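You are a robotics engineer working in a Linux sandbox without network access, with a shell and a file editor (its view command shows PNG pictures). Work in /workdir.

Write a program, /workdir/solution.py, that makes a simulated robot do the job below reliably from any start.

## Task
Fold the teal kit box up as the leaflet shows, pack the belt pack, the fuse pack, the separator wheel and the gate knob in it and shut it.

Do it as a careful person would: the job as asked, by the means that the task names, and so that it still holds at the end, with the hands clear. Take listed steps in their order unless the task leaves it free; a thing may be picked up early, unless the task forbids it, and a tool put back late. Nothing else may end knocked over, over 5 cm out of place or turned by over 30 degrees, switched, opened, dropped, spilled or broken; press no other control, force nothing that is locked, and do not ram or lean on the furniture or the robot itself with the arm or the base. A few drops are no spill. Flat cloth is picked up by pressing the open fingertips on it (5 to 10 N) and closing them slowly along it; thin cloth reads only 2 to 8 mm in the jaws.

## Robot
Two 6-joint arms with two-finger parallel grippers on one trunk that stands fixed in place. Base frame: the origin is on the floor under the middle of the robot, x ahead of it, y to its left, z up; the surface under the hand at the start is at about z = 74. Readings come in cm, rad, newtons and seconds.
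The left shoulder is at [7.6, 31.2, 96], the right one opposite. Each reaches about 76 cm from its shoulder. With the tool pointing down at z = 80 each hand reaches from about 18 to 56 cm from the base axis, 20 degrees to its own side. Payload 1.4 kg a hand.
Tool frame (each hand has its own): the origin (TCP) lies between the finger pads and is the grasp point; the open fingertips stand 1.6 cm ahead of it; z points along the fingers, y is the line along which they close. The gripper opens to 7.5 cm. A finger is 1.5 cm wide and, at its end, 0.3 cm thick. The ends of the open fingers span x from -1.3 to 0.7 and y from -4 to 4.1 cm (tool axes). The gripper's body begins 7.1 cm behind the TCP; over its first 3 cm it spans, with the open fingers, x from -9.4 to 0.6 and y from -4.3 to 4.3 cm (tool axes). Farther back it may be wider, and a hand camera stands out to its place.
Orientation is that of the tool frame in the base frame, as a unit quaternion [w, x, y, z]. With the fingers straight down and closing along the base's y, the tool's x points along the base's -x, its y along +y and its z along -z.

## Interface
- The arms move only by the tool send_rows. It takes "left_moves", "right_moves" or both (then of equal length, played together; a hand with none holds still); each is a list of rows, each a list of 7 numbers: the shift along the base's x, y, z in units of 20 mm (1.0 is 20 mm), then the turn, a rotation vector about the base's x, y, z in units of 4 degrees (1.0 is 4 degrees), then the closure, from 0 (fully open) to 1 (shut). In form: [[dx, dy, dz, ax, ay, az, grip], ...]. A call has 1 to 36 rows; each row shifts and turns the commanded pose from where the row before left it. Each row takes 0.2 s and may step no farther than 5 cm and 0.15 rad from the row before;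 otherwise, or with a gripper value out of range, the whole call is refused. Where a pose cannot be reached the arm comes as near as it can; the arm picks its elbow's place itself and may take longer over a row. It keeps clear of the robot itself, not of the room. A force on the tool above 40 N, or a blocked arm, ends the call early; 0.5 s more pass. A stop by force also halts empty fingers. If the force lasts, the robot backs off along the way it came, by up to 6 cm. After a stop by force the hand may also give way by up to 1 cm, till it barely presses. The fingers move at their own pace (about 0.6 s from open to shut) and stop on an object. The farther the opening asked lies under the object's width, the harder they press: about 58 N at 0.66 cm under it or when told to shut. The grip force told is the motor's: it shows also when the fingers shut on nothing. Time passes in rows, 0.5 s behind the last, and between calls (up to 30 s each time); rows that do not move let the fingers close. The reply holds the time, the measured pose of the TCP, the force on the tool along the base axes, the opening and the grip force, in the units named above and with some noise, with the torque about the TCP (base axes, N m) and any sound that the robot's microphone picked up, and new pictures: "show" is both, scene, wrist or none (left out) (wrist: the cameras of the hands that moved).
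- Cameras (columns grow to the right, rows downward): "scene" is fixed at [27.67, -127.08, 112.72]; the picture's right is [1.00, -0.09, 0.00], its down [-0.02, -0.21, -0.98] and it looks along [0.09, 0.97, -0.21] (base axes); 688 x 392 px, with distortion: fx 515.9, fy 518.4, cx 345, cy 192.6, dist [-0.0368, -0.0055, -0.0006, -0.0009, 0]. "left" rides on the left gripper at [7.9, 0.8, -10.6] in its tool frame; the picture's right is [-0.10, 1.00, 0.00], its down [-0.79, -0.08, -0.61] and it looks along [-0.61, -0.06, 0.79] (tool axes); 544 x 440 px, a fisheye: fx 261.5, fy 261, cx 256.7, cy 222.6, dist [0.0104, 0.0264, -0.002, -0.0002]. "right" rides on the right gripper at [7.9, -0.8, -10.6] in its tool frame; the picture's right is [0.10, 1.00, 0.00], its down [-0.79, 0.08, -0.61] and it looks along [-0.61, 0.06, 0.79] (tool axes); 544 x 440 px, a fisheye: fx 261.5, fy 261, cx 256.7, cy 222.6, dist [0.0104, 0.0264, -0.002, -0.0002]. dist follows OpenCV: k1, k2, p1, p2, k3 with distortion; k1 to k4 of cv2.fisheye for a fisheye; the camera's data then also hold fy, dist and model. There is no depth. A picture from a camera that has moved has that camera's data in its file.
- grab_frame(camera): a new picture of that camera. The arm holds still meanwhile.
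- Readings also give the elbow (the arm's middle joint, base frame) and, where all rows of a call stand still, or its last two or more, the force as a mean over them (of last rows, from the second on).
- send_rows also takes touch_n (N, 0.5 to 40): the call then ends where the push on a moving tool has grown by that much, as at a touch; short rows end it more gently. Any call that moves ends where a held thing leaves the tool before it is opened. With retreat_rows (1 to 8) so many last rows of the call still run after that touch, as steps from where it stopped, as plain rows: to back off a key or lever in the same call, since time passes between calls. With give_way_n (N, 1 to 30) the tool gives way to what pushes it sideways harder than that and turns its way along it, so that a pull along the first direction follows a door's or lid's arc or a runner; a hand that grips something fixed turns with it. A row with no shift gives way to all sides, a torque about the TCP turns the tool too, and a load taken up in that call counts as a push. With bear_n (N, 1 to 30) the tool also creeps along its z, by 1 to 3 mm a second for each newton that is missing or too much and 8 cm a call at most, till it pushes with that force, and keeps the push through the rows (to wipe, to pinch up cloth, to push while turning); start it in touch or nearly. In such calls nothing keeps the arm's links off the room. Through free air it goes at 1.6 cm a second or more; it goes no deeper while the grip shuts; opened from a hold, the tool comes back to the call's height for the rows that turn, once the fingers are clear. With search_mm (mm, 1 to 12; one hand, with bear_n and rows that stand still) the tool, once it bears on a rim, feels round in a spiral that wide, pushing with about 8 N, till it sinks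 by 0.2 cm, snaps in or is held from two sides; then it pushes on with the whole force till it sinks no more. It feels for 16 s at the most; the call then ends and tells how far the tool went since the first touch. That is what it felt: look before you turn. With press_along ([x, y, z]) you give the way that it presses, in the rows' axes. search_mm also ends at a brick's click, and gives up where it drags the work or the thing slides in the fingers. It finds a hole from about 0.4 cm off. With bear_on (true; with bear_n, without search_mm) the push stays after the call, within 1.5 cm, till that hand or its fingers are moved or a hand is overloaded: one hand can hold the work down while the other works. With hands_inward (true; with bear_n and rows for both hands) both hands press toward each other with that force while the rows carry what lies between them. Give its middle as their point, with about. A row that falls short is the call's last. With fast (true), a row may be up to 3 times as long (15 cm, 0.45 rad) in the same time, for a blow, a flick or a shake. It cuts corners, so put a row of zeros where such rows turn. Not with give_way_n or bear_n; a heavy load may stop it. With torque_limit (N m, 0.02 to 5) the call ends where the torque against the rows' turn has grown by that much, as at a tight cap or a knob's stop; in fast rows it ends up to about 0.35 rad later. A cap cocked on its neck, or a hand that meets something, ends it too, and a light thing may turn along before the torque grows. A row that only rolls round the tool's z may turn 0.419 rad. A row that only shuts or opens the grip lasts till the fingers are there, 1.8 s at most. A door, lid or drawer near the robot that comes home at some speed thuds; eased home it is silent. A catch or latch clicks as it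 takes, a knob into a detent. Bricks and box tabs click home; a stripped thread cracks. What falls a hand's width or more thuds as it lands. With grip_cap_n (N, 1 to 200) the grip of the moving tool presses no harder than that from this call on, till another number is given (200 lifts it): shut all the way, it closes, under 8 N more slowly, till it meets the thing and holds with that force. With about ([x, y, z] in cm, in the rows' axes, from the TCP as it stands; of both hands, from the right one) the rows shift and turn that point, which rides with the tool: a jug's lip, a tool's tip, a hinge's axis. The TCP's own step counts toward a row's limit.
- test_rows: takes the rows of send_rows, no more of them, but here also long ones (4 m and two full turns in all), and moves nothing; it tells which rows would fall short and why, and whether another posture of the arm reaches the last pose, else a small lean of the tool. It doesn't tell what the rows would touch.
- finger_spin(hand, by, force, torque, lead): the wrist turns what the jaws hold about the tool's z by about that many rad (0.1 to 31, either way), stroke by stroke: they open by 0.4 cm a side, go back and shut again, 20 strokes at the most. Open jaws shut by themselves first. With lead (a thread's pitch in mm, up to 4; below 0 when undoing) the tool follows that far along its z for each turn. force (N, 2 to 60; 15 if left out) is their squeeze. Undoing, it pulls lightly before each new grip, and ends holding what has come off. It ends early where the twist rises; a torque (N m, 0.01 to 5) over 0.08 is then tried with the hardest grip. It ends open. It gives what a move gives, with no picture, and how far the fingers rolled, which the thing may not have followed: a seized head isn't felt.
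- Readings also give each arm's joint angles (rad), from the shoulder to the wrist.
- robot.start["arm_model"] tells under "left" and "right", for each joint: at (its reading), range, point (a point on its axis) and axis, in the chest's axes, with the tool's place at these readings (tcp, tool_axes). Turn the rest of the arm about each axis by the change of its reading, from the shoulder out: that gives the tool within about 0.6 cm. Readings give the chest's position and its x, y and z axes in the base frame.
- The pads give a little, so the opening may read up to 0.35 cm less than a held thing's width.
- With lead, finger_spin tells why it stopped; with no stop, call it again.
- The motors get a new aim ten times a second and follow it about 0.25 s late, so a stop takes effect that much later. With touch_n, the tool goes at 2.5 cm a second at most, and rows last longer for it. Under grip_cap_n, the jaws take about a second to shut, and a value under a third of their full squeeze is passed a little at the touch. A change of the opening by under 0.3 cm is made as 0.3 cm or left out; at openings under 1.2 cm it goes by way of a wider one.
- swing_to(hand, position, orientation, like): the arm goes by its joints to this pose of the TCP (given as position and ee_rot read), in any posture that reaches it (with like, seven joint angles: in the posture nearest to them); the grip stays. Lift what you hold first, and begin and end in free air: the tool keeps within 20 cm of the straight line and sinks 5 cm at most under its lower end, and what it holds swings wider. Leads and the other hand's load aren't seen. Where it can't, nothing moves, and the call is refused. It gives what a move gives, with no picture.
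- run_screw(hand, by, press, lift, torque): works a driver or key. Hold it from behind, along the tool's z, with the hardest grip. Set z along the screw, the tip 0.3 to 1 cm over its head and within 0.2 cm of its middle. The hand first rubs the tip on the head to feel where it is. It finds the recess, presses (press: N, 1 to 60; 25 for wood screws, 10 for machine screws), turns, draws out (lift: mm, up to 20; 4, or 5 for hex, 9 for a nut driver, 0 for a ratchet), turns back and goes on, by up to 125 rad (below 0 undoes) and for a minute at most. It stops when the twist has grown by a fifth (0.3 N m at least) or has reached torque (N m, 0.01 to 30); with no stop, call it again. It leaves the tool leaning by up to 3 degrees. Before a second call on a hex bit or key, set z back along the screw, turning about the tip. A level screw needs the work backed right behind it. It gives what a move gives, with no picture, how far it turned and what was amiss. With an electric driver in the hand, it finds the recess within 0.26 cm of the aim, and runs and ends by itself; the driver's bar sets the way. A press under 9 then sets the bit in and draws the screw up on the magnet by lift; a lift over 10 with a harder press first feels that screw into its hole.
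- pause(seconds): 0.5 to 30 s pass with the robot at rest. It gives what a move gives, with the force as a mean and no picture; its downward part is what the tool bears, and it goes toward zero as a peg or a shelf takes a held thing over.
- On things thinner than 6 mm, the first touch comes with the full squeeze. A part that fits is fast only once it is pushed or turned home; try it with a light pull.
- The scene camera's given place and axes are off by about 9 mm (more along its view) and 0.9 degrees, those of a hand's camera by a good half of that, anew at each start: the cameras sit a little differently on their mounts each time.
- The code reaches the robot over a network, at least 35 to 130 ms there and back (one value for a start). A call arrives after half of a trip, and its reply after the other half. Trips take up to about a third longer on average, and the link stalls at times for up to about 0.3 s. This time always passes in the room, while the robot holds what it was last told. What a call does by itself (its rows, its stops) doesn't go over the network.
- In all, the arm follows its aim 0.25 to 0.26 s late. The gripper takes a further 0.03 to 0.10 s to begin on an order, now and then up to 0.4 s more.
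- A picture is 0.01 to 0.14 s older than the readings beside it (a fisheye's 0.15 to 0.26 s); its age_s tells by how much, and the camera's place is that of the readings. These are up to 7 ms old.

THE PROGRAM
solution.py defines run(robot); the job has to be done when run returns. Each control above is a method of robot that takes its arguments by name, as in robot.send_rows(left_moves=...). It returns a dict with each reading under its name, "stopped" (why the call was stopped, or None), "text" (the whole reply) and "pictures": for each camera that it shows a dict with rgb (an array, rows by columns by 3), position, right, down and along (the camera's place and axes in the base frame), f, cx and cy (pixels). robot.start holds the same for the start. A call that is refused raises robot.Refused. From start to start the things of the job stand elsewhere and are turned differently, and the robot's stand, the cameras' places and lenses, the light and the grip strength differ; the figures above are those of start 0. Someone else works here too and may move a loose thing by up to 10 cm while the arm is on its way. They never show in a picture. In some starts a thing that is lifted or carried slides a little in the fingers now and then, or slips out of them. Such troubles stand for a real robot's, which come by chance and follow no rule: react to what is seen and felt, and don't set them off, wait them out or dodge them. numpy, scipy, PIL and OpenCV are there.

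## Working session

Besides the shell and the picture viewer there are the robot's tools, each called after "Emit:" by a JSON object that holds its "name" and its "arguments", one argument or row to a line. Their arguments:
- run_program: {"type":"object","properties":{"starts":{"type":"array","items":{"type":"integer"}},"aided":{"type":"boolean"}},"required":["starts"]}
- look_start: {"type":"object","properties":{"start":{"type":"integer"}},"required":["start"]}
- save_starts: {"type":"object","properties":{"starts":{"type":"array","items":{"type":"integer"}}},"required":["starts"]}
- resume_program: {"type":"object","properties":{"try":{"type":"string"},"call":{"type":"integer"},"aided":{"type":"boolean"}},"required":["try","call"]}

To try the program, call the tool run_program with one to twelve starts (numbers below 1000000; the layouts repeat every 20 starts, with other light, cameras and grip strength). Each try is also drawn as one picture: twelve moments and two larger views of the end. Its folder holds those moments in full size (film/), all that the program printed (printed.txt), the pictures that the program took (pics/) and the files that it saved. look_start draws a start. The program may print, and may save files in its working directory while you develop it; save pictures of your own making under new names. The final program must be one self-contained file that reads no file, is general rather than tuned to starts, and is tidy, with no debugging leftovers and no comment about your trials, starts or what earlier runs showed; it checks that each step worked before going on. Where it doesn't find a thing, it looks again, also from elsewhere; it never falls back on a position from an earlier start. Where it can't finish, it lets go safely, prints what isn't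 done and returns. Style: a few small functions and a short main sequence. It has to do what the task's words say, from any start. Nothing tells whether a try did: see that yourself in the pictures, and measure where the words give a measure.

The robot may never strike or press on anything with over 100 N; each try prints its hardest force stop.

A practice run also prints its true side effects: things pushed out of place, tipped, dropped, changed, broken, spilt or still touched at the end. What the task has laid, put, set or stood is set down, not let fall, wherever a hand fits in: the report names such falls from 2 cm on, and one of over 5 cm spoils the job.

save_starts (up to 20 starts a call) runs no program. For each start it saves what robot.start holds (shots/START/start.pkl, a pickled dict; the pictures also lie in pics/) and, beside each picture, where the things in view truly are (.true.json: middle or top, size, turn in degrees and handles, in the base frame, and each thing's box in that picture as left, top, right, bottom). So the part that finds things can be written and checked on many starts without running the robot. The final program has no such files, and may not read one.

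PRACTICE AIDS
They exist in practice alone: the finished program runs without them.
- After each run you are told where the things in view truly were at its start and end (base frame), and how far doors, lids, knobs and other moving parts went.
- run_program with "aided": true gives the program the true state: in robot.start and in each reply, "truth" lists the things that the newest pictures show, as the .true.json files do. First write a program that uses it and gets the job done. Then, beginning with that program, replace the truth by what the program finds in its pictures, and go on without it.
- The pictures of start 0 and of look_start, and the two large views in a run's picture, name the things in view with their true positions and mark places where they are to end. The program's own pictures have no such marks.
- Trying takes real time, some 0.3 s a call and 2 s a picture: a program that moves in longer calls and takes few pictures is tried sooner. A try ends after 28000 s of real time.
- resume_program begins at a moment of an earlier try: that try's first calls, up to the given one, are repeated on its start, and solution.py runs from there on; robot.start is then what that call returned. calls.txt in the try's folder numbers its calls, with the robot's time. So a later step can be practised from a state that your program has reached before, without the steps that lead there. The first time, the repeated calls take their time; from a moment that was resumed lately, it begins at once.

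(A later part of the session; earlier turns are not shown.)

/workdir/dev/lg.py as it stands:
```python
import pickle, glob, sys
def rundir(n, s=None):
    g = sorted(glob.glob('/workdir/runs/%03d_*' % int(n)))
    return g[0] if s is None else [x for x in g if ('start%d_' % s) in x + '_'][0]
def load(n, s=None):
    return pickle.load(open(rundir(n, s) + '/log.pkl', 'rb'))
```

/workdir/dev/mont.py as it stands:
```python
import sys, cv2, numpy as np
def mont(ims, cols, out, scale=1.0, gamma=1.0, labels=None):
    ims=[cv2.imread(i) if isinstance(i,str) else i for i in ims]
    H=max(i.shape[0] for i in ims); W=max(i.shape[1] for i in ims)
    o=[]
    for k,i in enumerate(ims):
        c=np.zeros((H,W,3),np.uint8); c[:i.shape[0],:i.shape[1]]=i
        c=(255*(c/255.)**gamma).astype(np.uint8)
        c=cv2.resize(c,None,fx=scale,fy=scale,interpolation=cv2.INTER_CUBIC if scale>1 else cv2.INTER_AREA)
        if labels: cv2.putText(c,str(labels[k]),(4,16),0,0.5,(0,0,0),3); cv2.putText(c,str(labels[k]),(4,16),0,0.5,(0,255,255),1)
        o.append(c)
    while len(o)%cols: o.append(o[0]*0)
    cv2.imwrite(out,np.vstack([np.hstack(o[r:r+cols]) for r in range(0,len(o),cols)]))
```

```bash
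cd /workdir/dev; cat p4_fold.py; cat dbg.py; cat mk.py dry.py
```

```text
# ---------------------------------------------------------------- folding

OUTWARD = {"left": 1, "right": -1}  # each hand's own side, along y
OTHER = {"left": "right", "right": "left"}


def park(rig, *hands):
    """Takes hands up and out to their own sides, one after the other."""
    for hand in hands:
        s, pose = OUTWARD[hand], rig.goal[hand]
        up = shift(0, 0, max(0, TABLE + 7 - apply(pose, TIP)[2])) @ pose
        aside = shift(0, 8 * s * (s * pose[1, 3] < 12), 0) @ up
        rig.move({hand: [up, aside, hand_at((34, 26 * s, 84), -60 * s, (0, 15 * s))]}, speed=12)


def enter(rig, hand, pose, grip):
    """Brings a hand from its own side to just above a pose."""
    up = shift(0, 0, 7 - apply(pose, TIP)[2]) @ pose
    rig.go(hand, shift(0, 8 * OUTWARD[hand], 0) @ up, up, grip=grip, speed=12)


def hold(rig, hand, pose, force=20):
    """Holds the card down with the shut fingers."""
    rig.go(hand, shift(0, 0, 0.8) @ pose)
    rig.press(hand, pose, force)


class Flap:
    """A panel beside a flat one: where on its crease it is worked on, by which hand, and how the other one holds."""

    def __init__(self, crease, hand, spot, out, length, lean, holder, aside=22):
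        self.crease, self.hand, self.length, self.lean, self.holder = crease, hand, length, lean, holder
        self.aside = aside
        self.spot, self.out = np.r_[spot, 0.0], np.r_[out, 0.0]
        self.yaw = -90 * OUTWARD[hand] * abs(out[0])
        self.side = int(np.sign(hand_at((0, 0, 0), self.yaw)[:3, 1] @ self.out))

    def at(self, x, z, gap=7.5, lean=0):
        """The outer finger's end x outside the crease and z above it."""
        aside = self.aside * OUTWARD[self.hand] * abs(self.out[0]) * Y
        return finger_at(self.spot + x * self.out + z * Z, self.yaw, (aside + (self.lean + lean) * self.out)[:2], self.side, gap)

    def finger(self, rig):
        """Where the outer finger's end is: how far outside the crease, and how far above it."""
        tip = rig.tip(self.hand, self.side) - self.spot
        return np.array([tip @ self.out, tip[2]])


def polar(radius, angle):
    return radius * np.array([np.cos(np.radians(angle)), np.sin(np.radians(angle))])


def lift_edge(rig, flap):
    """Leans a fingertip on a flat panel's edge and draws it up by friction, so that it stays ajar."""
    hand, length = flap.hand, flap.length
    rig.go(hand, flap.at(length + 1.3, 0.8), grip=OPEN)
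    rig.press(hand, flap.at(length + 1.3, -CARD), 11)
    note(rig, "down", [hand], side=flap.side)
    down, pressed = rig.push[hand][2] * Z, flap.at(length, -CARD - 0.2)
    flap.spot[2] = np.clip(flap.finger(rig)[1] + 0.35, -0.4, 0.5)
    rig.go(hand, pressed, flap.at(*polar(length, 9)), push=[down - 9 * flap.out, -9 * flap.out], speed=1.5)
    note(rig, "edge", [hand], side=flap.side)
    off = flap.finger(rig)[0] - length
    if abs(off) > 1.5:
        return False
    flap.spot += off * flap.out
    rig.go(hand, *[flap.at(*polar(length, a)) for a in (22, 35, 48)], push=-9 * flap.out, speed=3)
    note(rig, "lifted", [hand], side=flap.side, cam=hand)
    up = flap.finger(rig)[0] > polar(length, 48)[0] - 2.2
    rig.go(hand, flap.at(*polar(length, 35)), flap.at(length + 0.7, 2.2), speed=4)
    return up


def bend_over(rig, flap, angle):
    """Pushes a panel that stands ajar over to `angle`, holds it there a while and lets it spring back."""
    hand, length, height = flap.hand, flap.length, flap.length - 2
    rig.go(hand, flap.at(length + 0.7, 2.2), flap.at(length + 0.7, 0.4), grip=OPEN, speed=5)
    rig.go(hand, *[flap.at(*polar(length, a) - (0, 1.6)) for a in (25, 40, 55)], push=-4 * flap.out, speed=4)
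    rig.go(hand, flap.at(0.5, height, 6, 4), flap.at(-0.6, height, 4.5, 8), grip=[0.2, 0.4], push=-4 * flap.out, speed=4)
    x = height / np.tan(np.radians(min(angle, 128)))
    for push in 4, 6, 8:
        rig.go(hand, flap.at(x, height, 3, 10), grip=0.6, push=-push * flap.out, speed=4)
        note(rig, "over", [hand], side=flap.side, cam=hand)
        if flap.finger(rig)[0] < x + 0.5:
            break
    if angle > 128:
        normal = polar(1, angle + 94)
        bent = flap.at(*polar(length - 1.7, angle + 4) - 0.25 * normal, 3, 10)
        rig.go(hand, bent, bent, push=np.outer((3.5, 8), normal[0] * flap.out + normal[1] * Z), speed=4)
    rig.now = rig.robot.pause(seconds=8)
    note(rig, "bent", [hand], side=flap.side, cam=hand)
    rig.go(hand, flap.at(x, height, 3, 10), flap.at(3, height + 0.6, 3), flap.at(3, length + 1.5, 3), speed=6)


def fold(rig, flap, angle):
    helper = OTHER[flap.hand]
    first = "right" if flap.spot[1] < 10 else "left"
    for hand in first, OTHER[first]:
        enter(rig, hand, *((flap.holder, SHUT) if hand == helper else (flap.at(flap.length + 1, 0), OPEN)))
        if hand == helper:
            hold(rig, helper, flap.holder)
    note(rig, "held", [helper])
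    if lift_edge(rig, flap):
        bend_over(rig, flap, angle)
    rig.belief.expect(flap.crease, 0.64 * (angle - 13), 10)
    rig.belief.loosen(0.4, 1)
    rig.look(flap.hand)
    compare(rig, flap.crease)
    park(rig, OTHER[first], first)


def drag(rig, x, y, yaw):
    """Slides the flat blank along the bench under both hands."""
    spots = {"left": hand_at((0, 19, CARD), -20, (0, 15)), "right": hand_at((0, -1.5, CARD), 20, (0, -12))}
    rig.move({hand: [rig.box @ shift(0, 0, z) @ spots[hand] for z in (8, 1)] for hand in HANDS}, grip=dict.fromkeys(HANDS, SHUT))
    for hand in HANDS:
        rig.press(hand, spots[hand], 8)
    held = np.array([rig.tip(hand)[:2] @ (1, 1j) for hand in HANDS])
    place, goal = rig.belief.x[BOX_PART], np.array([x, y, yaw])
    aim = place.copy()
    for _ in range(3):
        way = np.linspace(aim, aim + goal - place, 4)[1:]
        aim = way[-1]
        rig.move({hand: [shift(*p[:2], TABLE + CARD - 0.3) @ turn(Z, p[2]) @ spots[hand] for p in way] for hand in HANDS}, speed=5, push=dict(rig.push))
        tips = np.array([apply(rig.pose(hand), TIP)[:2] @ (1, 1j) for hand in HANDS])
        angle = np.angle(np.diff(tips) / np.diff(held))[0]
        middle = tips.mean() - held.mean() * np.exp(1j * angle)
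        place[:] = middle.real, middle.imag, np.degrees(angle)
        print("   drag", place)
        if np.abs((goal - place) / (0.5, 0.7, 2)).max() < 1:
            break
    rig.move({hand: [shift(0, 0, z) @ rig.pose(hand) for z in (1, 10)] for hand in HANDS})
    rig.belief.loosen(2, 5)
    for hand in HANDS:
        rig.look(hand, WIDE_SEARCH)


# ---- development helpers
import pickle, time
np.set_printoptions(precision=2, suppress=True, linewidth=170)
TRUE_NAMES = {"front wall": "front", "wall top": "rim", "inner wall": "inner", "back wall": "back", "lid": "lid", "lid flap": "flap",
              "left side": "near side", "right side": "far side", "left lid wing": "near wing", "right lid wing": "far wing",
              "left front ear": "near front ear", "right front ear": "far front ear", "left back ear": "near back ear", "right back ear": "far back ear"}

def true_angles(truth):
    return {TRUE_NAMES[t["name"][13:]]: t["now"] for t in truth or [] if t["name"][13:] in TRUE_NAMES and "now" in t}

def true_box(truth):
    for t in truth or []:
        if t["name"] == "teal kit box":
            return t["centre"], t["yaw"], t.get("tilt")

def overlay(belief, view, x=None, scale=1):
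    im = cv2.resize(view.picture["rgb"][..., ::-1], None, fx=scale, fy=scale, interpolation=cv2.INTER_CUBIC)
    x = belief.x if x is None else x
    poses = panel_poses(belief.angles(x)); stack = np.array(list(poses.values()))[EDGE_PANEL]
    pts = np.einsum("nij,nj->ni", stack[:, :3, :3], EDGE_POINTS) + stack[:, :3, 3]
    C = inv(belief.camera(view, x)) @ belief.box(x)
    vis = first_hit(poses, inv(C)[:3, 3], pts) > 0.99
    for p, cut in zip(project(view.picture, apply(C, pts[vis])), EDGE_CUT[vis]):
        cv2.circle(im, tuple(np.int32((p + .5) * scale - .5)), 1, (0, 0, 255) if cut else (255, 0, 255), -1)
    return im

class Logged:
    """Records every call for offline study."""
    def __init__(self, robot):
        self._r, self.start, self.Refused = robot, robot.start, robot.Refused
        self.log = [("start", {}, robot.start)]
        self.angles, self.boxtrue, self.n = true_angles(robot.start.get("truth")), true_box(robot.start.get("truth")), 0
        self.marks = {}; self.n0 = 0
    def __getattr__(self, name):
        def call(**kw):
            r = getattr(self._r, name)(**kw)
            self.n += 1
            self.log.append((name, kw, r))
            if r.get("pictures"):
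                self.fresh = true_angles(r.get("truth")); self.angles.update(self.fresh); self.boxtrue = true_box(r.get("truth")) or self.boxtrue
            odd = [x for x in r.get("text", "").split("\n") if x and not x.startswith(("left_", "right_", "time_s", "chest", "left joints", "right joints", "taken", "stops so far"))]
            if odd or r.get("stopped"): print("   !", self.n + self.n0, [x[:150].replace("out of reach, approached as far as the arm can", "") for x in odd] or r.get("stopped"))
            return r
        return call

def note(rig, tag, hands=HANDS, cam=None, side=0, gap=7.5):
    R = rig.robot
    s = "%3d %-10s" % (R.n + getattr(R, "n0", 0), tag)
    for h in hands:
        P = TIP + [0, side * (rig.now[h + "_grip_width"] / 2 + .15), 0]
        aim, tip = apply(inv(rig.box) @ rig.goal[h], P), apply(inv(rig.box) @ rig.pose(h), P)
        s += " %s %s off %s tilt %s F %s" % (h[0], tip.round(1), (tip - aim).round(1), between(rig.goal[h], rig.pose(h))[3:5].round(), np.round(rig.box[:3, :3].T @ rig.now[h + "_force"]))
    if cam:
        for c in cam.split(): R.grab_frame(camera=c)
        s += " | " + " ".join("%s=%.0f" % ("".join(w[:2] for w in k.split()), v) for k, v in R.angles.items() if abs(v) > 0.5 and (k in ("lid", "flap", "back", "inner") or abs(v - 89.5) > 2)) + " " + str(R.boxtrue)
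    print(s)

def short(k): return "".join(w[:2] for w in k.split())

def compare(rig, tag):
    R = rig.robot; B = rig.belief; sd = dict(zip(CREASES, np.sqrt(np.diag(B.cov))[CREASE_PART])); A = B.angles()
    print("%3d %-10s t %.0f box %s true %s |" % (R.n + R.n0, tag, rig.now["time_s"], B.x[BOX_PART], R.boxtrue),
          " ".join("%s %.0f/%.0f~%.0f" % (short(k), R.angles.get(k, 0), A[k], sd[k]) for k in CREASES if abs(R.angles.get(k, 0)) > 1 or abs(A[k]) > 1))

def mark(rig, name):
    """Remembers the state for resume_program."""
    R = rig.robot
    n = R.n + getattr(R, "n0", 0)
    R.marks[name] = dict(n=n, x=rig.belief.x.tolist(), cov=rig.belief.cov.tolist(), aim={h: a.tolist() for h, a in rig.aim.items()}, grip={h: float(g) for h, g in rig.grip.items()}, goal={h: a.tolist() for h, a in rig.goal.items()}, push={h: a.tolist() for h, a in rig.push.items()},
                         angles=dict(R.angles), model={"arm_model": R.model["arm_model"], "chest position": R.model["chest position"]}, extra=getattr(rig, "extra", None))
    print("MARK", name, n)

def run(robot):
    R = Logged(robot)
    R.model = robot.start
    if STATE:
        R.model = STATE["model"]; R.start = dict(robot.start, **R.model); R.n0 = STATE["n"]; R.angles = dict(STATE["angles"])
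    rig = Rig(R)
    if STATE:
        rig.belief.x, rig.belief.cov = np.array(STATE["x"]), np.array(STATE["cov"])
        rig.aim, rig.grip, rig.extra = {h: np.array(a) for h, a in STATE["aim"].items()}, STATE["grip"], STATE["extra"]
        rig.goal = {h: np.array(STATE["goal"][h]) if "goal" in STATE else rig.belief.error(h, read_joints(rig.now, h)) @ rig.aim[h] for h in HANDS}
        if "push" in STATE: rig.push = {h: np.array(a) for h, a in STATE["push"].items()}
    try:
        main(rig)
    finally:
        pickle.dump(R.log, open("log.pkl", "wb")); pickle.dump(R.marks, open("marks.pkl", "wb"))

def sync(rig, hands=HANDS):
    """Development only: takes the crease angles from the truth."""
    rig.robot.grab_frame(camera="scene")
    views = [rig.view(h) for h in hands]
    for k, a in rig.robot.angles.items():
        rig.belief.expect(k, a, 1)
    rig.belief.loosen(0.3, 1)
    for v in views:
        rig.belief.see(v)
#!/usr/bin/env python3
"""mk.py experiment.py [run mark]"""
import sys, glob, pickle, os, re
os.chdir('/workdir/dev')
from lg import rundir
src=''.join(open(f).read() for f in sorted(glob.glob('p[0-8]_*.py')))+open('dbg.py').read()+'\n\n'+open(sys.argv[1]).read()
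state=None
if len(sys.argv)>2:
    a=sys.argv[2].split(':'); d=rundir(a[0], int(a[1]) if len(a)>1 else None)
    state=pickle.load(open(d+'/marks.pkl','rb'))[sys.argv[3]]; print('resume',os.path.basename(d),state['n'])
src+='\nSTATE = '+repr(state).replace('np.float64','float')+'\n'
compile(src,'solution.py','exec')
open('/workdir/solution.py','w').write(src)
#!/usr/bin/env python3
"""dry.py experiment.py [run mark]: plays an experiment on ideal arms and prints tight clearances."""
import sys, traceback
from lib import *
class DryRobot:
    def __init__(s): s.start=dict(S2); s.angles={}; s.n=0; s.n0=0; s.boxtrue=None
    def pause(s,seconds): return s.rig.now
    def grab_frame(s,camera): pass
class DryRig(Rig):
    verbose="-v" in sys.argv
    def look(s,*a,**k): return 100,100
    def set(s,h,pose,push,grip):
        q,_=s.belief.arms[h].solve(pose,read_joints(s.now,h)); s.now=dict(s.now)
        s.now[h+"_joint angles"]=np.insert(np.radians(q),2,0); s.now[h+"_position"]=pose[:3,3]
        s.now[h+"_ee_rot"]=np.roll(Rotation.from_matrix(pose[:3,:3]).as_quat(),1); s.now[h+"_force"]=-2*push; s.now[h+"_grip_width"]=7.5*(1-grip)
        return q
    def send(s,rows,**o):
        w=dict(apart=(99,),plate=(99,),lim=(99,),low=(99,),card=(99,),elbow=(999,))
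        n=len(next(iter(rows.values())))
        for i in range(n):
            for h in rows:
                s.aim[h],s.goal[h],s.push[h],s.grip[h]=rows[h][i]; s.set(h,*rows[h][i][1:])
            for kind,poses in (("pose",s.goal),("aim",s.aim)):
                Q={h:s.belief.arms[h].solve(poses[h],read_joints(s.now,h))[0] for h in HANDS}
                S={h:spheres(h,poses[h],7.5*(1-s.grip[h]),Q[h]) for h in HANDS}
                d,a,b=gap_between(S["left"],S["right"]); w["apart"]=min(w["apart"],(round(d,1),i,kind,int(a),int(b)))
                for h in rows:
                    w["plate"]=min(w["plate"],(round(plate_gap(S[h]),1),i,kind,h))
                    m=np.abs(Q[h][:,None]-ARMS[h].limits); w["lim"]=min(w["lim"],(round(m.min()),i,h,int(m.min(1).argmin())))
                    w["elbow"]=min(w["elbow"],(round(Q[h][2]),i,h))
                    if kind=="pose":
                        body=np.r_[S[h][:len(TOOLS)],S[h][-22:]]
                        w["low"]=min(w["low"],(round((body[:,2]-body[:,3]).min()-TABLE,1),i,h))
                        d,name=card_gap(S[h] if s.free else body,s.box,s.belief.angles()); w["card"]=min(w["card"],(round(d,1),i,h,name))
        bad={k:tuple(float(x) if isinstance(x,np.floating) else x for x in v) for k,v in w.items() if v[0]<dict(apart=2.5,plate=1.8,lim=6,low=2.8,card=1,elbow=40)[k] or s.verbose}
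        if bad:
            st=[f"{f.name}:{f.lineno}" for f in traceback.extract_stack() if f.filename=="<string>" and f.name not in("move","go","<genexpr>","<module>")]
            print(s.tag,">".join(st),"rows",n,bad)
        s.robot.n+=1
        return True
    def move(s,paths,speed=10,**k):
        s.free=speed>=8
        return Rig.move(s,paths,speed,**k)
def note(*a,**k): pass
def compare(rig,tag): pass
def mark(rig,tag): rig.tag="after "+tag
def sync(*a,**k): pass
args=[a for a in sys.argv[1:] if a[0]!="-"]
exec(open(args[0]).read())
R=DryRobot(); rig=R.rig=DryRig(R); rig.tag="start"; rig.belief.x[BOX_PART]=37.5,-11.5,0
if len(args)>1:
    a=args[1].split(':'); M=pickle.load(open(rundir(a[0], int(a[1]) if len(a)>1 else None)+'/marks.pkl','rb'))[args[2]]
    rig.belief.x[44:]=M["x"][44:]; rig.extra=M.get("extra")
    for h in HANDS:
        rig.goal[h]=rig.aim[h]=np.array(M["goal"][h]); rig.grip[h]=M["grip"][h]
        rig.now=dict(rig.now); rig.now[h+"_joint angles"]=np.insert(np.radians(margin(h,rig.goal[h])[1]),2,0); rig.set(h,rig.goal[h],np.zeros(3),rig.grip[h])
main(rig); print("calls",R.n)
```

```bash
cd /workdir/dev; for f in e22 e23 e24 e26 e27 e29; do echo "#### $f"; cat $f.py; done
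```

```text
#### e22
EAR_YAWS = {"near front": -72, "far front": -88, "near back": 50, "far back": 70}
LID_HOLD, FRONT_HOLD = hand_at((0, 21, CARD), -20, (0, 15)), hand_at((0, -16, CARD), 20, (0, -15))

def fold_ear(rig, side, end):
    s, e = {"near": -1, "far": 1}[side], {"front": -1, "back": 1}[end]
    hand, name = ("right" if e < 0 else "left"), f"{side} {end}"

    def at(angle, z=1.0, radius=4.6):
        beyond, inside = polar(radius, angle)
        lean = s * np.interp(angle, (30, 150), (6, -16)) - 4 * (s > 0 and e > 0), 18 * e
        return hand_at((s * (9.65 - inside), e * (7.8 + beyond), z), EAR_YAWS[name], lean)

    def push(angle):
        beyond, inside = polar(1.3, angle + 90)
        return np.array([-s * inside, e * beyond, 0])

    holder = LID_HOLD if e < 0 else FRONT_HOLD
    enter(rig, OTHER[hand], holder, SHUT); hold(rig, OTHER[hand], holder, 12)
    enter(rig, hand, at(-38), SHUT)
    angles = np.linspace(-38, 166, 13)
    for part in np.split(angles, [5, 7, 10]):
        rig.go(hand, *map(at, part), push=[push(a) * (a > 0) for a in part], speed=4)
        note(rig, "ear %.0f" % part[-1], [hand], cam=hand)
    rig.go(hand, *map(at, (145, 125, 105, 85, 65)), at(65, 7), speed=6)
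    note(rig, "ear free", [hand], cam=hand)
    rig.belief.expect(name + " ear", 85, 8)
    park(rig, hand, OTHER[hand])


def main(rig):
    for end in "back", "front":
        fold_ear(rig, "near", end)
    sync(rig); mark(rig, "near")
    drag(rig, 37, -9, 0); sync(rig); compare(rig, "drag"); park(rig, "left", "right"); mark(rig, "drag")
    for end in "back", "front":
        fold_ear(rig, "far", end)
    sync(rig); mark(rig, "ears")
#### e23
def roll_way(front):
    """(pose, push, grip) for the shut fingers pushing the front flap up, over and down."""
    def at(x, z, lean, outer=0.7):
        gap = max(0, outer - x - 0.3) / np.cos(np.radians(lean))
        return finger_at(front.spot + x * front.out + z * Z, 0, (0, -lean), 1, gap), 1 - gap / 7.5
    def force(angle, n):
        x, z = polar(n, angle + 90)
        return x * front.out + z * Z
    L = front.length
    up = [(*at(*polar(L, a) - (-0.3, 1.8), 15), -3 * front.out) for a in (20, 35, 50, 65, 80, 90)]
    over = [(*at(*polar(4.3, a) + (0, 5.6), 15), force(a, 5)) for a in (105, 120, 135, 150, 165, 180)]
    down = [(*at(*polar(3.7, a) + (-0.68, 5.49) - polar(0.3, a + 90), np.interp(a, (195, 255), (15, 0)), np.interp(a, (195, 255), (0.5, 0.25))),
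             -4 * Z * (a < 250)) for a in (195, 210, 225, 240, 255, 270)]
    return at, up, over, down


def play(rig, hand, way, speed):
    poses, grips, pushes = zip(*way)
    return rig.go(hand, *poses, grip=grips, push=pushes, speed=speed)



def nudge(rig, s):
    def at(out, z):
        return hand_at((s * (9.65 + out), -7, z), 90, (0, -25))
    rig.go("right", at(3, 7.5), grip=SHUT, speed=10)
    rig.go("right", at(3, 3.5), at(1.2, 3.5), at(0.3, 3.5), push=[0 * X, 0 * X, -4 * s * X], speed=4)
    rig.now = rig.robot.pause(seconds=2)
    note(rig, "nudge", ["right"], cam="right")
    rig.go("right", at(0.8, 3.5), at(2, 3.5), at(2, 7.5), speed=3)
    note(rig, "nudged", ["right"], cam="right")


def main(rig):
    front = Flap("front", "right", (0, -8.17), (0, -1), 11.43, 12, hand_at((-1, 3.5, CARD), 0, (-12, 20)))
    enter(rig, "left", front.holder, SHUT); hold(rig, "left", front.holder, 22)
    enter(rig, "right", hand_at((11, -12, 8), 90, (0, -25)), SHUT)
    for s in 1, -1:
        nudge(rig, s)
    mark(rig, "nudged")
    rim = Flap("rim", "right", (0, -13.66), (0, -1), 5.94, 12, None)
    rig.go("right", hand_at((-5, -15, 8), 40, (0, -15)), rim.at(7, 7), grip=OPEN)
    print(lift_edge(rig, rim))
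    note(rig, "ajar", ["right"], cam="right")
    mark(rig, "ajar")
    at, up, over, down = roll_way(front)
    rig.go("right", front.at(13, 6), speed=6)
    rig.go("right", at(13.5, 6, 15)[0], grip=SHUT, speed=6)
    rig.go("right", at(13, 0.2, 15)[0], speed=5)
    rig.go("right", at(11.3, 0.2, 15)[0], push=-3 * front.out, speed=3)
    play(rig, "right", up[:4], 4)
    note(rig, "up2", ["right"], cam="left", side=1)
    play(rig, "right", up[4:], 4)
    note(rig, "up", ["right"], cam="right left", side=1); mark(rig, "up")
    play(rig, "right", over[:3], 3)
    note(rig, "over1", ["right"], cam="left", side=1)
    play(rig, "right", over[3:], 3)
    note(rig, "over2", ["right"], cam="right left", side=1); mark(rig, "over")
    play(rig, "right", down[:3], 2)
    note(rig, "down1", ["right"], cam="left", side=1)
    play(rig, "right", down[3:], 2)
    note(rig, "down2", ["right"], cam="right left scene", side=1); mark(rig, "down")
    print(rig.now["right_grip_width"], rig.now["right_finger_force"])
#### e24
def roll_way(front):
    """(pose, push, grip) for the shut fingers pushing the front flap up, over and down."""
    def at(x, z, lean, outer=0.7):
        gap = max(0, outer - x - 0.3) / np.cos(np.radians(lean))
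        return finger_at(front.spot + x * front.out + z * Z, 0, (0, -lean), 1, gap), 1 - gap / 7.5
    def force(angle, n):
        x, z = polar(n, angle + 90)
        return x * front.out + z * Z
    L = front.length
    up = [(*at(*polar(L, a) - (-0.3, 1.8), 15), -3 * front.out) for a in (20, 35, 50, 65, 80, 90)]
    over = [(*at(*polar(4.2, a) + (0, 5.6), 15, 2), force(a, 3)) for a in (105, 120, 135, 150, 165, 180)]
    down = [(*at(*polar(3.4, a) + (-0.68, 5.49) - polar(0.3, a + 90), np.interp(a, (195, 255), (15, 0)), np.interp(a, (195, 240), (1.5, 0.25))),
             -4 * Z * (a < 250)) for a in (195, 210, 225, 240, 255, 270)]
    return at, up, over, down


def play(rig, hand, way, speed):
    poses, grips, pushes = zip(*way)
    return rig.go(hand, *poses, grip=grips, push=pushes, speed=speed)



def nudge(rig, s):
    def at(out, z):
        return hand_at((s * (9.65 + out), -7, z), 90, (0, -25))
    rig.go("right", at(3, 7.5), grip=SHUT, speed=10)
    rig.go("right", at(3, 3.5), at(1.2, 3.5), at(0.3, 3.5), push=[0 * X, 0 * X, -4 * s * X], speed=4)
    rig.now = rig.robot.pause(seconds=2)
    note(rig, "nudge", ["right"], cam="right")
    rig.go("right", at(0.8, 3.5), at(2, 3.5), at(2, 7.5), speed=3)
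    note(rig, "nudged", ["right"], cam="right")


def main(rig):
    front = Flap("front", "right", (0, -8.17), (0, -1), 11.43, 12, hand_at((-1, 3.5, CARD), 0, (-12, 20)))
    at, up, over, down = roll_way(front)
    play(rig, "right", over[:3], 3)
    note(rig, "over1", ["right"], cam="left", side=1)
    play(rig, "right", over[3:], 3)
    note(rig, "over2", ["right"], cam="right left", side=1); mark(rig, "over")
    play(rig, "right", down[:3], 2)
    note(rig, "down1", ["right"], cam="left", side=1)
    play(rig, "right", down[3:], 2)
    note(rig, "down2", ["right"], cam="right left scene", side=1); mark(rig, "down")
    print(rig.now["right_grip_width"], rig.now["right_finger_force"])
#### e26
def roll_way(front):
    """(pose, push, grip) for the shut fingers pushing the front flap up, over and down."""
    def at(x, z, lean, outer=0.7):
        gap = max(0, outer - x - 0.3) / np.cos(np.radians(lean))
        return finger_at(front.spot + x * front.out + z * Z, 0, (0, -lean), 1, gap), 1 - gap / 7.5
    def force(angle, n):
        x, z = polar(n, angle + 90)
        return x * front.out + z * Z
    L = front.length
    up = [(*at(*polar(L, a) - (-0.3, 1.8), 15), -3 * front.out) for a in (20, 35, 50, 65, 80, 90)]
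    over = [(*at(*polar(4.2, a) + (0, 5.6), 15, 2), force(a, 3)) for a in (105, 120, 135, 150, 165, 180)]
    down = [(*at(*polar(3.4, a) + (-0.68, 5.49) - polar(0.3, a + 90), np.interp(a, (195, 255), (15, 0)), np.interp(a, (195, 240), (1.5, 0.25))),
             -4 * Z * (a < 250)) for a in (195, 210, 225, 240, 255, 270)]
    return at, up, over, down


def play(rig, hand, way, speed):
    poses, grips, pushes = zip(*way)
    return rig.go(hand, *poses, grip=grips, push=pushes, speed=speed)



def nudge(rig, s):
    def at(out, z):
        return hand_at((s * (9.65 + out), -7, z), 90, (0, -25))
    rig.go("right", at(3, 7.5), grip=SHUT, speed=10)
    rig.go("right", at(3, 3.5), at(1.2, 3.5), at(0.3, 3.5), push=[0 * X, 0 * X, -4 * s * X], speed=4)
    rig.now = rig.robot.pause(seconds=2)
    note(rig, "nudge", ["right"], cam="right")
    rig.go("right", at(0.8, 3.5), at(2, 3.5), at(2, 7.5), speed=3)
    note(rig, "nudged", ["right"], cam="right")


def main(rig):
    front = Flap("front", "right", (0, -8.17), (0, -1), 11.43, 12, hand_at((-1, 3.5, CARD), 0, (-12, 20)))
    at, up, over, down = roll_way(front)
    def pinch(gap, z, up=0):
        return hand_at((-0.8, -8.4 + gap / 2, z), 0, (-6, 0)), 1 - gap / 7.5, up * Z
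    play(rig, "right", down[:3] + [pinch(3.3, 2), pinch(3.2, 1.3)], 2)
    note(rig, "low", ["right"], cam="left", side=1); mark(rig, "low")
    print(rig.now["right_grip_width"], rig.now["right_finger_force"])
    for gap, z in (2.6, 1.3), (2.2, 1.5), (1.8, 1.8), (1.4, 2.0), (0.9, 2.1), (0.5, 2.1):
        play(rig, "right", [pinch(gap, z, 2)], 1)
        note(rig, "pinch", ["right"], cam="left", side=1)
        print(gap, rig.now["right_grip_width"], rig.now["right_finger_force"])
    mark(rig, "pinched")
    play(rig, "right", [pinch(0.5, 1.5, -5)], 1)
    note(rig, "push", ["right"], cam="left", side=1)
    play(rig, "right", [(pinch(1, 1.5)[0], 0.6, 0 * Z)] * 3 + [(pinch(1, 7.5)[0], 0.6, 0 * Z)], 5)
    note(rig, "free", ["right"], cam="left", side=1)
    park(rig, "right", "left"); sync(rig); mark(rig, "locked")
#### e27
def roll_way(front):
    """(pose, push, grip) for the shut fingers pushing the front flap up, over and down."""
    def at(x, z, lean, outer=0.7):
        gap = max(0, outer - x - 0.3) / np.cos(np.radians(lean))
        return finger_at(front.spot + x * front.out + z * Z, 0, (0, -lean), 1, gap), 1 - gap / 7.5
    def force(angle, n):
        x, z = polar(n, angle + 90)
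        return x * front.out + z * Z
    L = front.length
    up = [(*at(*polar(L, a) - (-0.3, 1.8), 15), -3 * front.out) for a in (20, 35, 50, 65, 80, 90)]
    over = [(*at(*polar(4.2, a) + (0, 5.6), 15, 2), force(a, 3)) for a in (105, 120, 135, 150, 165, 180)]
    down = [(*at(*polar(3.4, a) + (-0.68, 5.49) - polar(0.3, a + 90), np.interp(a, (195, 255), (15, 0)), np.interp(a, (195, 240), (1.5, 0.25))),
             -4 * Z * (a < 250)) for a in (195, 210, 225, 240, 255, 270)]
    return at, up, over, down


def play(rig, hand, way, speed):
    poses, grips, pushes = zip(*way)
    return rig.go(hand, *poses, grip=grips, push=pushes, speed=speed)



def nudge(rig, s):
    def at(out, z):
        return hand_at((s * (9.65 + out), -7, z), 90, (0, -25))
    rig.go("right", at(3, 7.5), grip=SHUT, speed=10)
    rig.go("right", at(3, 3.5), at(1.2, 3.5), at(0.3, 3.5), push=[0 * X, 0 * X, -4 * s * X], speed=4)
    rig.now = rig.robot.pause(seconds=2)
    note(rig, "nudge", ["right"], cam="right")
    rig.go("right", at(0.8, 3.5), at(2, 3.5), at(2, 7.5), speed=3)
    note(rig, "nudged", ["right"], cam="right")


def main(rig):
    front = Flap("front", "right", (0, -8.17), (0, -1), 11.43, 12, hand_at((-1, 3.5, CARD), 0, (-12, 20)))
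    at, up, over, down = roll_way(front)
    def pinch(gap, z, up=0):
        return hand_at((-0.8, -8.4 + gap / 2, z), 0, (-6, 0)), 1 - gap / 7.5, up * Z
    for cap, z, push in (15, 1.8, 8), (15, 1.4, 12), (25, 1.2, 15), (35, 1.0, 20):
        rig.go("right", pinch(0.9, z)[0], grip=SHUT, push=-push * Z, speed=1, grip_cap_n=cap)
        note(rig, "push", ["right"], cam="left", side=1)
        print(cap, rig.now["right_grip_width"], rig.now["right_finger_force"])
    mark(rig, "pushed")
    play(rig, "right", [pinch(0.9, 1.2)[:1] + (SHUT, 0 * Z)] + [(pinch(1, 1.2)[0], 0.6, 0 * Z)] * 3 + [(pinch(1, 7.5)[0], 0.6, 0 * Z)], 5)
    note(rig, "free", ["right"], cam="left", side=1)
    park(rig, "right", "left"); sync(rig); mark(rig, "locked")
#### e29
def main(rig):
    for u in -5, 5:
        pose = hand_at((u, -8.4, 5.8), 90, (0, 0))
        rig.go("right", shift(0, -4, 3) @ pose, shift(0, 0, 2) @ pose, grip=SHUT)
        rig.go("right", shift(0, 0, 0.5) @ pose, speed=3)
        for push in 4, 9, 15, 22:
            rig.go("right", shift(0, 0, -0.2) @ pose, push=-push * Z, speed=2)
            note(rig, "press", ["right"], cam="right")
        rig.go("right", shift(0, 0, 3) @ pose, speed=3)
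        note(rig, "free", ["right"], cam="right")
    park(rig, "right"); sync(rig); mark(rig, "locked")
```

```bash
cd /workdir/dev; for f in e31 e33 e34 e37 e38; do echo "#### $f"; cat $f.py; done; cat lib.py
```

```text
#### e31
def on_lid(back, lid, u, d, off=0):
    return apply(panel_poses({"back": back, "lid": lid})["lid"], (u, 13.66 + d, off))

def main(rig):
    fold(rig, Flap("near wing","right",(-9.24,22.5),(-1,0),4.62,6,hand_at((1.5,27.5,CARD),-60,(10,30)), 18.5), 160)
    sync(rig); mark(rig, "near")
    fold(rig, Flap("flap","left",(0,28.96),(0,1),4.59,12,hand_at((0,18,CARD),0,(0,-25))), 165)
    sync(rig); mark(rig, "flap")
    drag(rig, 36.5, -4, 0); sync(rig); compare(rig, "drag"); park(rig, "left", "right"); mark(rig, "drag")
    rim = hand_at((3, -8.2, 5.8), 70, (0, -22))
    rig.go("right", shift(0, -6, 4) @ rim, shift(0, 0, 2) @ rim, grip=SHUT); hold(rig, "right", rim, 10)
    note(rig, "held", ["right"])
    def wing(b, up=0):
        return hand_at(on_lid(b, 0, -8.75, 8, 2.3) + up * Z, -90, (4, np.interp(b, (0, 85), (22, -8))))
    rig.go("left", wing(0, 8), wing(0, 3.5), grip=0.4)
    rig.go("left", wing(0), speed=4)
    rig.go("left", wing(0), grip=SHUT, grip_cap_n=6)
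    note(rig, "pinched", ["left"], cam="left"); print(rig.now["left_grip_width"], rig.now["left_finger_force"])
    mark(rig, "pinched")
    for part in (10, 20, 30), (42, 55), (68, 80):
        rig.go("left", *map(wing, part), speed=4)
        note(rig, "up %d" % part[-1], ["left"], cam="right scene")
    rig.now = rig.robot.pause(seconds=3)
    mark(rig, "up")
    rig.go("left", wing(68), wing(55), speed=4)
    rig.go("left", wing(55), grip=0.5, grip_cap_n=200)
    rig.go("left", shift(0, -3, 0) @ wing(55, 6), speed=5)
    note(rig, "free", ["left"], cam="left right scene"); mark(rig, "free")
#### e33
def on_lid(back, lid, u, d, off=0):
    return apply(panel_poses({"back": back, "lid": lid})["lid"], (u, 13.66 + d, off))

def behind(back, lid, out=0):
    a = max(back + lid, 72)
    v, z = on_lid(back, lid, 0, 15.3)[1:] - polar(np.interp(back, (17, 60), (3, 5.3)), a) + polar(0.4, a - 90) + (out, 0)
    return hand_at((0, v, z), 0, (-5, np.interp(back + lid, (70, 180), (30, 22))))

def main(rig):
    rig.belief.x[44] -= 0.3
    rim = hand_at((0, -8.0, 5.9), -55, (0, -27))
    rig.go("right", shift(0, -3, 4) @ inv(rig.box) @ rig.goal["right"], shift(0, -3, 4) @ rim, shift(0, 0, 2) @ rim, grip=SHUT); hold(rig, "right", rim, 12)
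    note(rig, "held", ["right"], cam="right")
    rig.go("left", hand_at((-5, 22, 16), -40, (0, 20)), shift(0, 0, 10) @ behind(17, 0, 4), grip=SHUT)
    rig.go("left", behind(17, 0, 4), behind(17, 0), speed=5)
    for part in [(26, 0), (38, 2), (50, 5), (62, 9), (74, 16)], [(83, 27), (87, 40)], [(88, 52), (88, 62)]:
        rig.go("left", *[behind(*p) for p in part], speed=4, push=-1.5 * Y)
        note(rig, "up %d %d" % part[-1], ["left"], cam="left scene")
    mark(rig, "over")
    for p in (88, 70), (88, 77), (88, 83), (90, 90):
        rig.go("left", behind(*p), speed=2, push=-2 * Z)
        note(rig, "down %d %d" % p, ["left"], cam="right left")
    for push in 5, 10:
        rig.go("left", behind(90, 90), speed=2, push=-push * Z)
        note(rig, "press", ["left"], cam="right left")
    mark(rig, "pressed")
    rig.go("left", shift(0, 0, 8) @ behind(90, 90), speed=2)
    note(rig, "free", ["left"], cam="right left scene")
    rig.now = rig.robot.pause(seconds=20)
    note(rig, "later", ["left"], cam="right left"); mark(rig, "free")
#### e34
def on_lid(back, lid, d, off=0):
    return apply(panel_poses({"back": back, "lid": lid})["lid"], (0, 13.66 + d, off))

def on_flap(back, lid, flap, d, off=0):
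    return apply(panel_poses({"back": back, "lid": lid, "flap": flap})["flap"], (0, 28.96 + d, off))

def behind(back, lid, out=0):
    a = max(back + lid, 72)
    v, z = on_lid(back, lid, 15.3)[1:] - polar(np.interp(back, (17, 60), (3, 5.3)), a) + polar(0.4, a - 90) + (out, 0)
    return hand_at((0, v, z), 0, (-5, np.interp(back + lid, (70, 180), (30, 22))))

def tuck(rig):
    def finger(v, z, lean=-28):
        return hand_at((0, v, z), 0, (0, lean))
    rig.go("right", shift(0, -3, 1.5) @ inv(rig.box) @ rig.goal["right"], finger(-13, 9), speed=6)
    rig.go("left", behind(90, 55), behind(90, 64), speed=3, push=-1 * Z)
    note(rig, "down", ["left"], cam="right left")
    p = on_flap(90, 62, 62, 2.8, -0.3)[1:]
    rig.go("right", finger(-13, 13.5), finger(*p + polar(2, 124)), speed=6)
    rig.go("right", finger(*p), speed=2)
    note(rig, "touch", ["right"], cam="right left")
    corner = hand_at((0, 8.3, 5.75), -90, (0, 30))
    rig.go("left", shift(0, 2, 2.5) @ behind(90, 64), shift(0, 2, 6) @ corner, shift(0, 0.5, 1.5) @ corner, speed=6)
    note(rig, "left off", ["right"], cam="right left")
    hold(rig, "left", corner, 12)
    note(rig, "corner", cam="right left"); mark(rig, "corner")
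    rig.go("right", finger(-7.2, 10.3), finger(-6.7, 9), push=[1.5 * Y, 3.5 * Y], speed=2)
    note(rig, "in", cam="right left scene")
    rig.go("right", finger(-6.8, 7.5), finger(-7.0, 6.1), push=3.5 * Y - Z, speed=2)
    note(rig, "tucked", cam="right left scene"); mark(rig, "tucked")
    rig.go("right", finger(-8.5, 6.6), finger(-9, 11), speed=3)
    note(rig, "let go", cam="right left")
    rig.go("right", finger(-5, 11, -20), finger(-5, 8, -20), speed=4)
    rig.go("right", finger(-5.3, 5.7, -20), push=-4 * Z, speed=2)
    note(rig, "pressed", cam="right left")
    rig.go("right", finger(-5.3, 11, -20), speed=3)
    note(rig, "free r", cam="right left")
    rig.go("left", shift(0, 2, 4) @ corner, speed=3)
    note(rig, "free", cam="right left scene")
    park(rig, "left", "right")
    rig.now = rig.robot.pause(seconds=20)
    note(rig, "later", cam="right left"); mark(rig, "shut")

def main(rig):
    fold(rig, Flap("flap","left",(0,28.96),(0,1),4.59,12,hand_at((0,18,CARD),0,(0,-25))), 110)
    sync(rig); mark(rig, "flap")
    drag(rig, 36.5, -4, 0); sync(rig); compare(rig, "drag"); park(rig, "left", "right"); mark(rig, "drag")
    rim = hand_at((0, -8.0, 5.9), -35, (0, -35))
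    rig.go("right", shift(0, -3, 4) @ rim, shift(0, 0, 2) @ rim, grip=SHUT); hold(rig, "right", rim, 12)
    note(rig, "held", ["right"], cam="right")
    f = rig.belief.angles()["flap"]
    def pinch(back, d=2.2):
        return hand_at(on_flap(back, 0, f - 0.45 * back, d), 0, (0, 90 - f - 0.55 * back))
    rig.go("left", pinch(0, 10), pinch(0, 6), grip=0.5)
    rig.go("left", pinch(0), speed=4)
    rig.go("left", pinch(0), grip=SHUT, grip_cap_n=12)
    note(rig, "pinched", ["left"], cam="left"); print(rig.now["left_grip_width"], rig.now["left_finger_force"])
    for part in (10, 20, 30), (43, 56):
        rig.go("left", *map(pinch, part), speed=4)
        note(rig, "up %d" % part[-1], ["left"], cam="right scene")
    rig.now = rig.robot.pause(seconds=3)
    rig.go("left", *map(pinch, (42, 28)), speed=4)
    rig.go("left", pinch(28), grip=0.5, grip_cap_n=200)
    rig.go("left", pinch(28, 7), speed=5)
    rig.go("left", shift(0, 0, 10) @ behind(17, 0, 5), grip=SHUT)
    note(rig, "free", ["left"], cam="left right scene"); mark(rig, "ajar")
    rig.go("left", behind(17, 0, 5), behind(17, 0), speed=5)
    for part in [(26, 0), (38, 2), (50, 5), (62, 9), (74, 16)], [(83, 27), (88, 40), (90, 48)]:
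        rig.go("left", *[behind(*p) for p in part], speed=4, push=-1.5 * Y)
        note(rig, "up %d %d" % part[-1], ["left"], cam="right scene")
    mark(rig, "over")
    tuck(rig)
#### e37
def on_lid(back, lid, d, off=0):
    return apply(panel_poses({"back": back, "lid": lid})["lid"], (0, 13.66 + d, off))

def behind(back, lid, out=0):
    a = max(back + lid, 72)
    v, z = on_lid(back, lid, 15.3)[1:] - polar(np.interp(back, (17, 74), (3, 8)), a) + polar(0.4, a - 90) + (out, 0)
    return hand_at((0, v, z), 0, (-5, np.interp(back + lid, (70, 180), (30, 24))))

def jaws(upper, lower, up=0):
    v, z = upper - lower
    gap = min(np.hypot(v, z) - 0.3, 7.5)
    return finger_at((0, *upper), 0, (0, -np.degrees(np.arctan2(z, v))), 1, gap) @ shift(0, 0, -up), 1 - gap / 7.5

def corner(lid, flap, s, d, back=0):
    poses = panel_poses({"back": 90, "lid": lid, "flap": flap})
    return apply(poses["lid"], (0, 28.96 - s, -0.25))[1:] + (back, 0), apply(poses["flap"], (0, 28.96 + d, -0.3))[1:] + (back, 0)

def play(rig, way, **k):
    poses, grips = zip(*way)
    return rig.go("right", *poses, grip=grips, **k)

def tuck(rig):
    f = rig.belief.angles()["flap"]
    rig.go("right", shift(0, -3, 1.5) @ inv(rig.box) @ rig.goal["right"], hand_at((0, -15, 10), 0, (0, -25)), speed=6)
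    rig.go("left", behind(90, 55), behind(90, 66), speed=3, push=-1 * Z)
    note(rig, "down", ["left"], cam="right left")
    first = corner(65, f + 8, 2.6, 2.3, -0.5)
    rig.go("right", hand_at((0, -14, 16), 0, (0, -25)), jaws(*first, up=4)[0], grip=jaws(*first)[1], speed=6)
    play(rig, [jaws(*first)], speed=3)
    note(rig, "touch", ["right"], cam="right left scene", side=1)
    stop = hand_at((0, 9.6, -CARD), 0, (0, 12))
    rig.go("left", shift(0, 2, 2.5) @ behind(90, 64), shift(0, 2, 10) @ stop, shift(0, 0.7, 2) @ stop, speed=6)
    hold(rig, "left", stop, 12)
    note(rig, "corner", cam="right left"); mark(rig, "corner")
    back = rig.tip("left")[1] - 9.3
    play(rig, [jaws(*corner(67, 115, 3.3, 2.4, back))], speed=2)
    note(rig, "in", cam="right left scene", side=1)
    play(rig, [jaws(*corner(74, 115, 3.3, 2.4, back))], speed=2, push=-Z)
    note(rig, "in", cam="right left scene", side=1)
    upper, lower = corner(81, 108, 3.3, 2.3, back)
    play(rig, [jaws(upper, lower)], speed=2, push=-Z)
    note(rig, "tucked", cam="right left scene", side=1); mark(rig, "tucked")
    play(rig, [jaws(upper, np.array([v + back, 6.4])) for v in (-7.4, -8.4, -9.6, -10.8)], speed=2, push=-Z)
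    note(rig, "let go", cam="right left", side=1)
    home = np.array([-3.8 + back, 5.6]), np.array([-11.4 + back, 4])
    play(rig, [jaws(*home)], speed=2, push=-3 * Z)
    note(rig, "pressed", cam="right left", side=1)
    play(rig, [jaws(*home, 7)], speed=2)
    note(rig, "free r", cam="right left"); mark(rig, "free")
    rig.go("left", shift(0, 0, 0.5) @ stop, shift(0, 3, 2) @ stop, shift(0, 3, 12) @ stop, speed=3)
    note(rig, "free", cam="right left scene")
    rig.now = rig.robot.pause(seconds=20)
    note(rig, "later", cam="right left scene"); mark(rig, "shut")

def main(rig):
    tuck(rig)
#### e38
def on_lid(back, lid, d, off=0):
    return apply(panel_poses({"back": back, "lid": lid})["lid"], (0, 13.66 + d, off))

def behind(back, lid, out=0):
    a = max(back + lid, 72)
    v, z = on_lid(back, lid, 15.3)[1:] - polar(np.interp(back, (17, 74), (3, 8)), a) + polar(0.4, a - 90) + (out, 0)
    return hand_at((0, v, z), 0, (-5, np.interp(back + lid, (70, 180), (30, 24))))

def jaws(upper, lower, up=0):
    v, z = upper - lower
    gap = min(np.hypot(v, z) - 0.3, 7.5)
    return finger_at((0, *upper), 0, (0, -np.degrees(np.arctan2(z, v))), 1, gap) @ shift(0, 0, -up), 1 - gap / 7.5

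def corner(lid, flap, s, d, back=0):
    poses = panel_poses({"back": 90, "lid": lid, "flap": flap})
    return apply(poses["lid"], (0, 28.96 - s, -0.25))[1:] + (back, 0), apply(poses["flap"], (0, 28.96 + d, -0.3))[1:] + (back, 0)

def play(rig, way, **k):
    poses, grips = zip(*way)
    return rig.go("right", *poses, grip=grips, **k)

def tuck(rig):
    stop = hand_at((0, 9.6, -CARD), 0, (0, 12))
    back = rig.tip("left")[1] - 9.1
    upper, lower = corner(64, 116, 3.5, 2.7, back)
    for push in 2, 3, 4, 5:
        play(rig, [jaws(upper, lower)], speed=2, push=push * Y)
        note(rig, "in", cam="right left scene", side=1)
        if rig.tip("right", 1)[1] > upper[0] - 0.3:
            break
    play(rig, [jaws(*corner(74, 114, 3.5, 2.5, back))], speed=2, push=push * Y - Z)
    note(rig, "in", cam="right left scene", side=1)
    upper, lower = corner(81, 106, 3.3, 2.3, back)
    play(rig, [jaws(upper, lower)], speed=2, push=(push - 1) * Y - Z)
    note(rig, "tucked", cam="right left scene", side=1); mark(rig, "tucked")
    play(rig, [jaws(upper, np.array([v + back, 6.4])) for v in (-7.4, -8.4, -9.6, -10.8)], speed=2, push=-Z)
    note(rig, "let go", cam="right left", side=1)
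    home = np.array([-3.8 + back, 5.6]), np.array([-11.4 + back, 4])
    play(rig, [jaws(*home)], speed=2, push=-3 * Z)
    note(rig, "pressed", cam="right left", side=1)
    play(rig, [jaws(*home, 7)], speed=2)
    note(rig, "free r", cam="right left"); mark(rig, "free")
    rig.go("left", shift(0, 0, 0.5) @ stop, shift(0, 3, 2) @ stop, shift(0, 3, 12) @ stop, speed=3)
    note(rig, "free", cam="right left scene")
    rig.now = rig.robot.pause(seconds=20)
    note(rig, "later", cam="right left scene"); mark(rig, "shut")

def main(rig):
    tuck(rig)
import glob, os
os.chdir('/workdir/dev')
exec(''.join(open(f).read() for f in sorted(glob.glob('p[0-8]_*.py')))+open('dbg.py').read())
from lg import *
from mont import mont
def start(s): return pickle.load(open(f'/workdir/shots/{s}/start.pkl','rb'))
def truth(s):
    import json
    d={}
    for c in ['scene','left','right']:
        for t in json.load(open(f'/workdir/shots/{s}/pics/000_{c}.true.json'))['things']:
            d[t['name']]=t
    return d
def camera_of(pic): return frame(pic["position"], [pic[a] for a in ("right", "down", "along")])
S2=start(2); ARMS={h:Arm(S2,h) for h in HANDS}
def margin(h,pose):
    a=ARMS[h]; best=-99
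    az=np.degrees(np.arctan2(pose[1,3]-a.points[0][1],pose[0,3]-6))*a.axes[0][2]
    yaw=np.degrees(np.arctan2(-pose[1,0],-pose[0,0]))
    q0=np.array([az,40,60,60,90,np.clip((az*a.axes[0][2]-yaw)*-a.axes[5][2],-110,110)])
    q,m=a.solve(pose,q0)
    if m>.05: return -m,q
    return np.abs(q[:,None]-a.limits).min(),q
def belief_at(n,name,s=None):
    M=pickle.load(open(rundir(n,s)+'/marks.pkl','rb'))[name]
    B=Belief(M['model']); B.x=np.array(M['x']); B.cov=np.array(M['cov']); return B
def views_of(L):
    out=[]
    for i,(name,kw,r) in enumerate(L):
        if 'left_position' in r: now=r
        for h in HANDS:
            if h in r.get('pictures',{}) and name!='start':
                v=View(h,r['pictures'][h],now); v.i=i; v.truth=r.get('truth'); v.now=now; out.append(v)
    return out

# ---- rough shape of an arm, as spheres (offline planning only)
def _toolspheres():
    S=[]
    for x in (-8,-5.5,-3,-0.7):
        for y in (-2.9,0,2.9): S.append((x,y,-8.6,1.7))
    for x in (-6,-2.5):
        for y in (-3.5,0,3.5): S.append((x,y,-11,2))
    S+= [(-4.3,0,-14,3.2),(2.5,0,-10,1.8),(5,0,-10.5,2),(8.3,0,-11,2.8)]
    return np.array(S,float)
TOOLS=_toolspheres()
def spheres(h,pose,gap=7.5,q=None):
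    if q is None: m,q=margin(h,pose)
    tool,P,A=ARMS[h].chain(q)
    S=[np.c_[apply(pose,TOOLS[:,:3]),TOOLS[:,3]]]
    F=[(x,s*(gap/2+0.15+0.07*(1.6-z)),z,0.3+0.07*(1.6-z)) for s in (-1,1) for z in (1.3,0,-1.5,-3,-4.5,-6) for x in np.arange(0.3,-1.3-(1.6-z)*0.93,-1.2)]
    F=np.array(F); S.append(np.c_[apply(pose,F[:,:3]),F[:,3]])
    c=P[5]-pose[:3,2]*3.6; out=unit(P[4]-c)
    S.append([[*(c+out*k),3.3] for k in (0,3.5,7)])
    S.append([[*P[3],3.6],[*(P[3]+out*4),3.2]])
    S.append([[*((P[3]+c)/2+out*5.5),3.2]])
    S.append([[*(P[2]+(P[3]-P[2])*t),4.3] for t in np.linspace(0,0.9,8)])
    S.append([[*(P[1]+(P[2]-P[1])*t),4.5] for t in np.linspace(0,1,8)])
    return np.vstack(S)
def gap_between(a,b):
    d=np.linalg.norm(a[:,None,:3]-b[None,:,:3],axis=-1)-a[:,None,3]-b[None,:,3]
    i,j=np.unravel_index(d.argmin(),d.shape); return d.min(),i,j
def plate_gap(a):
    a=a[:-8]; d=np.c_[np.maximum(a[:,0]-17,0),np.maximum(np.maximum(80-a[:,2],a[:,2]-86),0)]
    return (np.linalg.norm(d,axis=1)-a[:,3]).min()
def check(B,left=None,right=None,gl=0,gr=7.5):
    out=[];S={}
    for h,p,g in (("left",left,gl),("right",right,gr)):
        if p is None: continue
        m,q=margin(h,B@p); S[h]=spheres(h,B@p,g,q)
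        out.append("%s lim %.0f elbow %.0f plate %.1f low %.1f"%(h[0],m,q[2],plate_gap(S[h]),(S[h][:len(TOOLS),2]-S[h][:len(TOOLS),3]).min()-TABLE))
    if len(S)==2: out.append("apart %.1f (%d,%d)"%gap_between(S["left"],S["right"]))
    return " | ".join(out)
def card_gap(S, box, angles):
    best=(99,None)
    for name,pose in panel_poses(angles).items():
        p=apply(inv(box@pose),S[:,:3]); c=np.array(PANELS[name][3]); n=unit((np.roll(c,-1,0)-c)[:,::-1]*[1,-1])
        out=np.maximum((p[:,:2]@n.T-(c*n).sum(1)).max(1),0)
        d=(np.hypot(out,p[:,2])-S[:,3]-CARD).min()
        if d<best[0] and abs((box@pose)[2,2])<0.99: best=(d,name)
    return best
```

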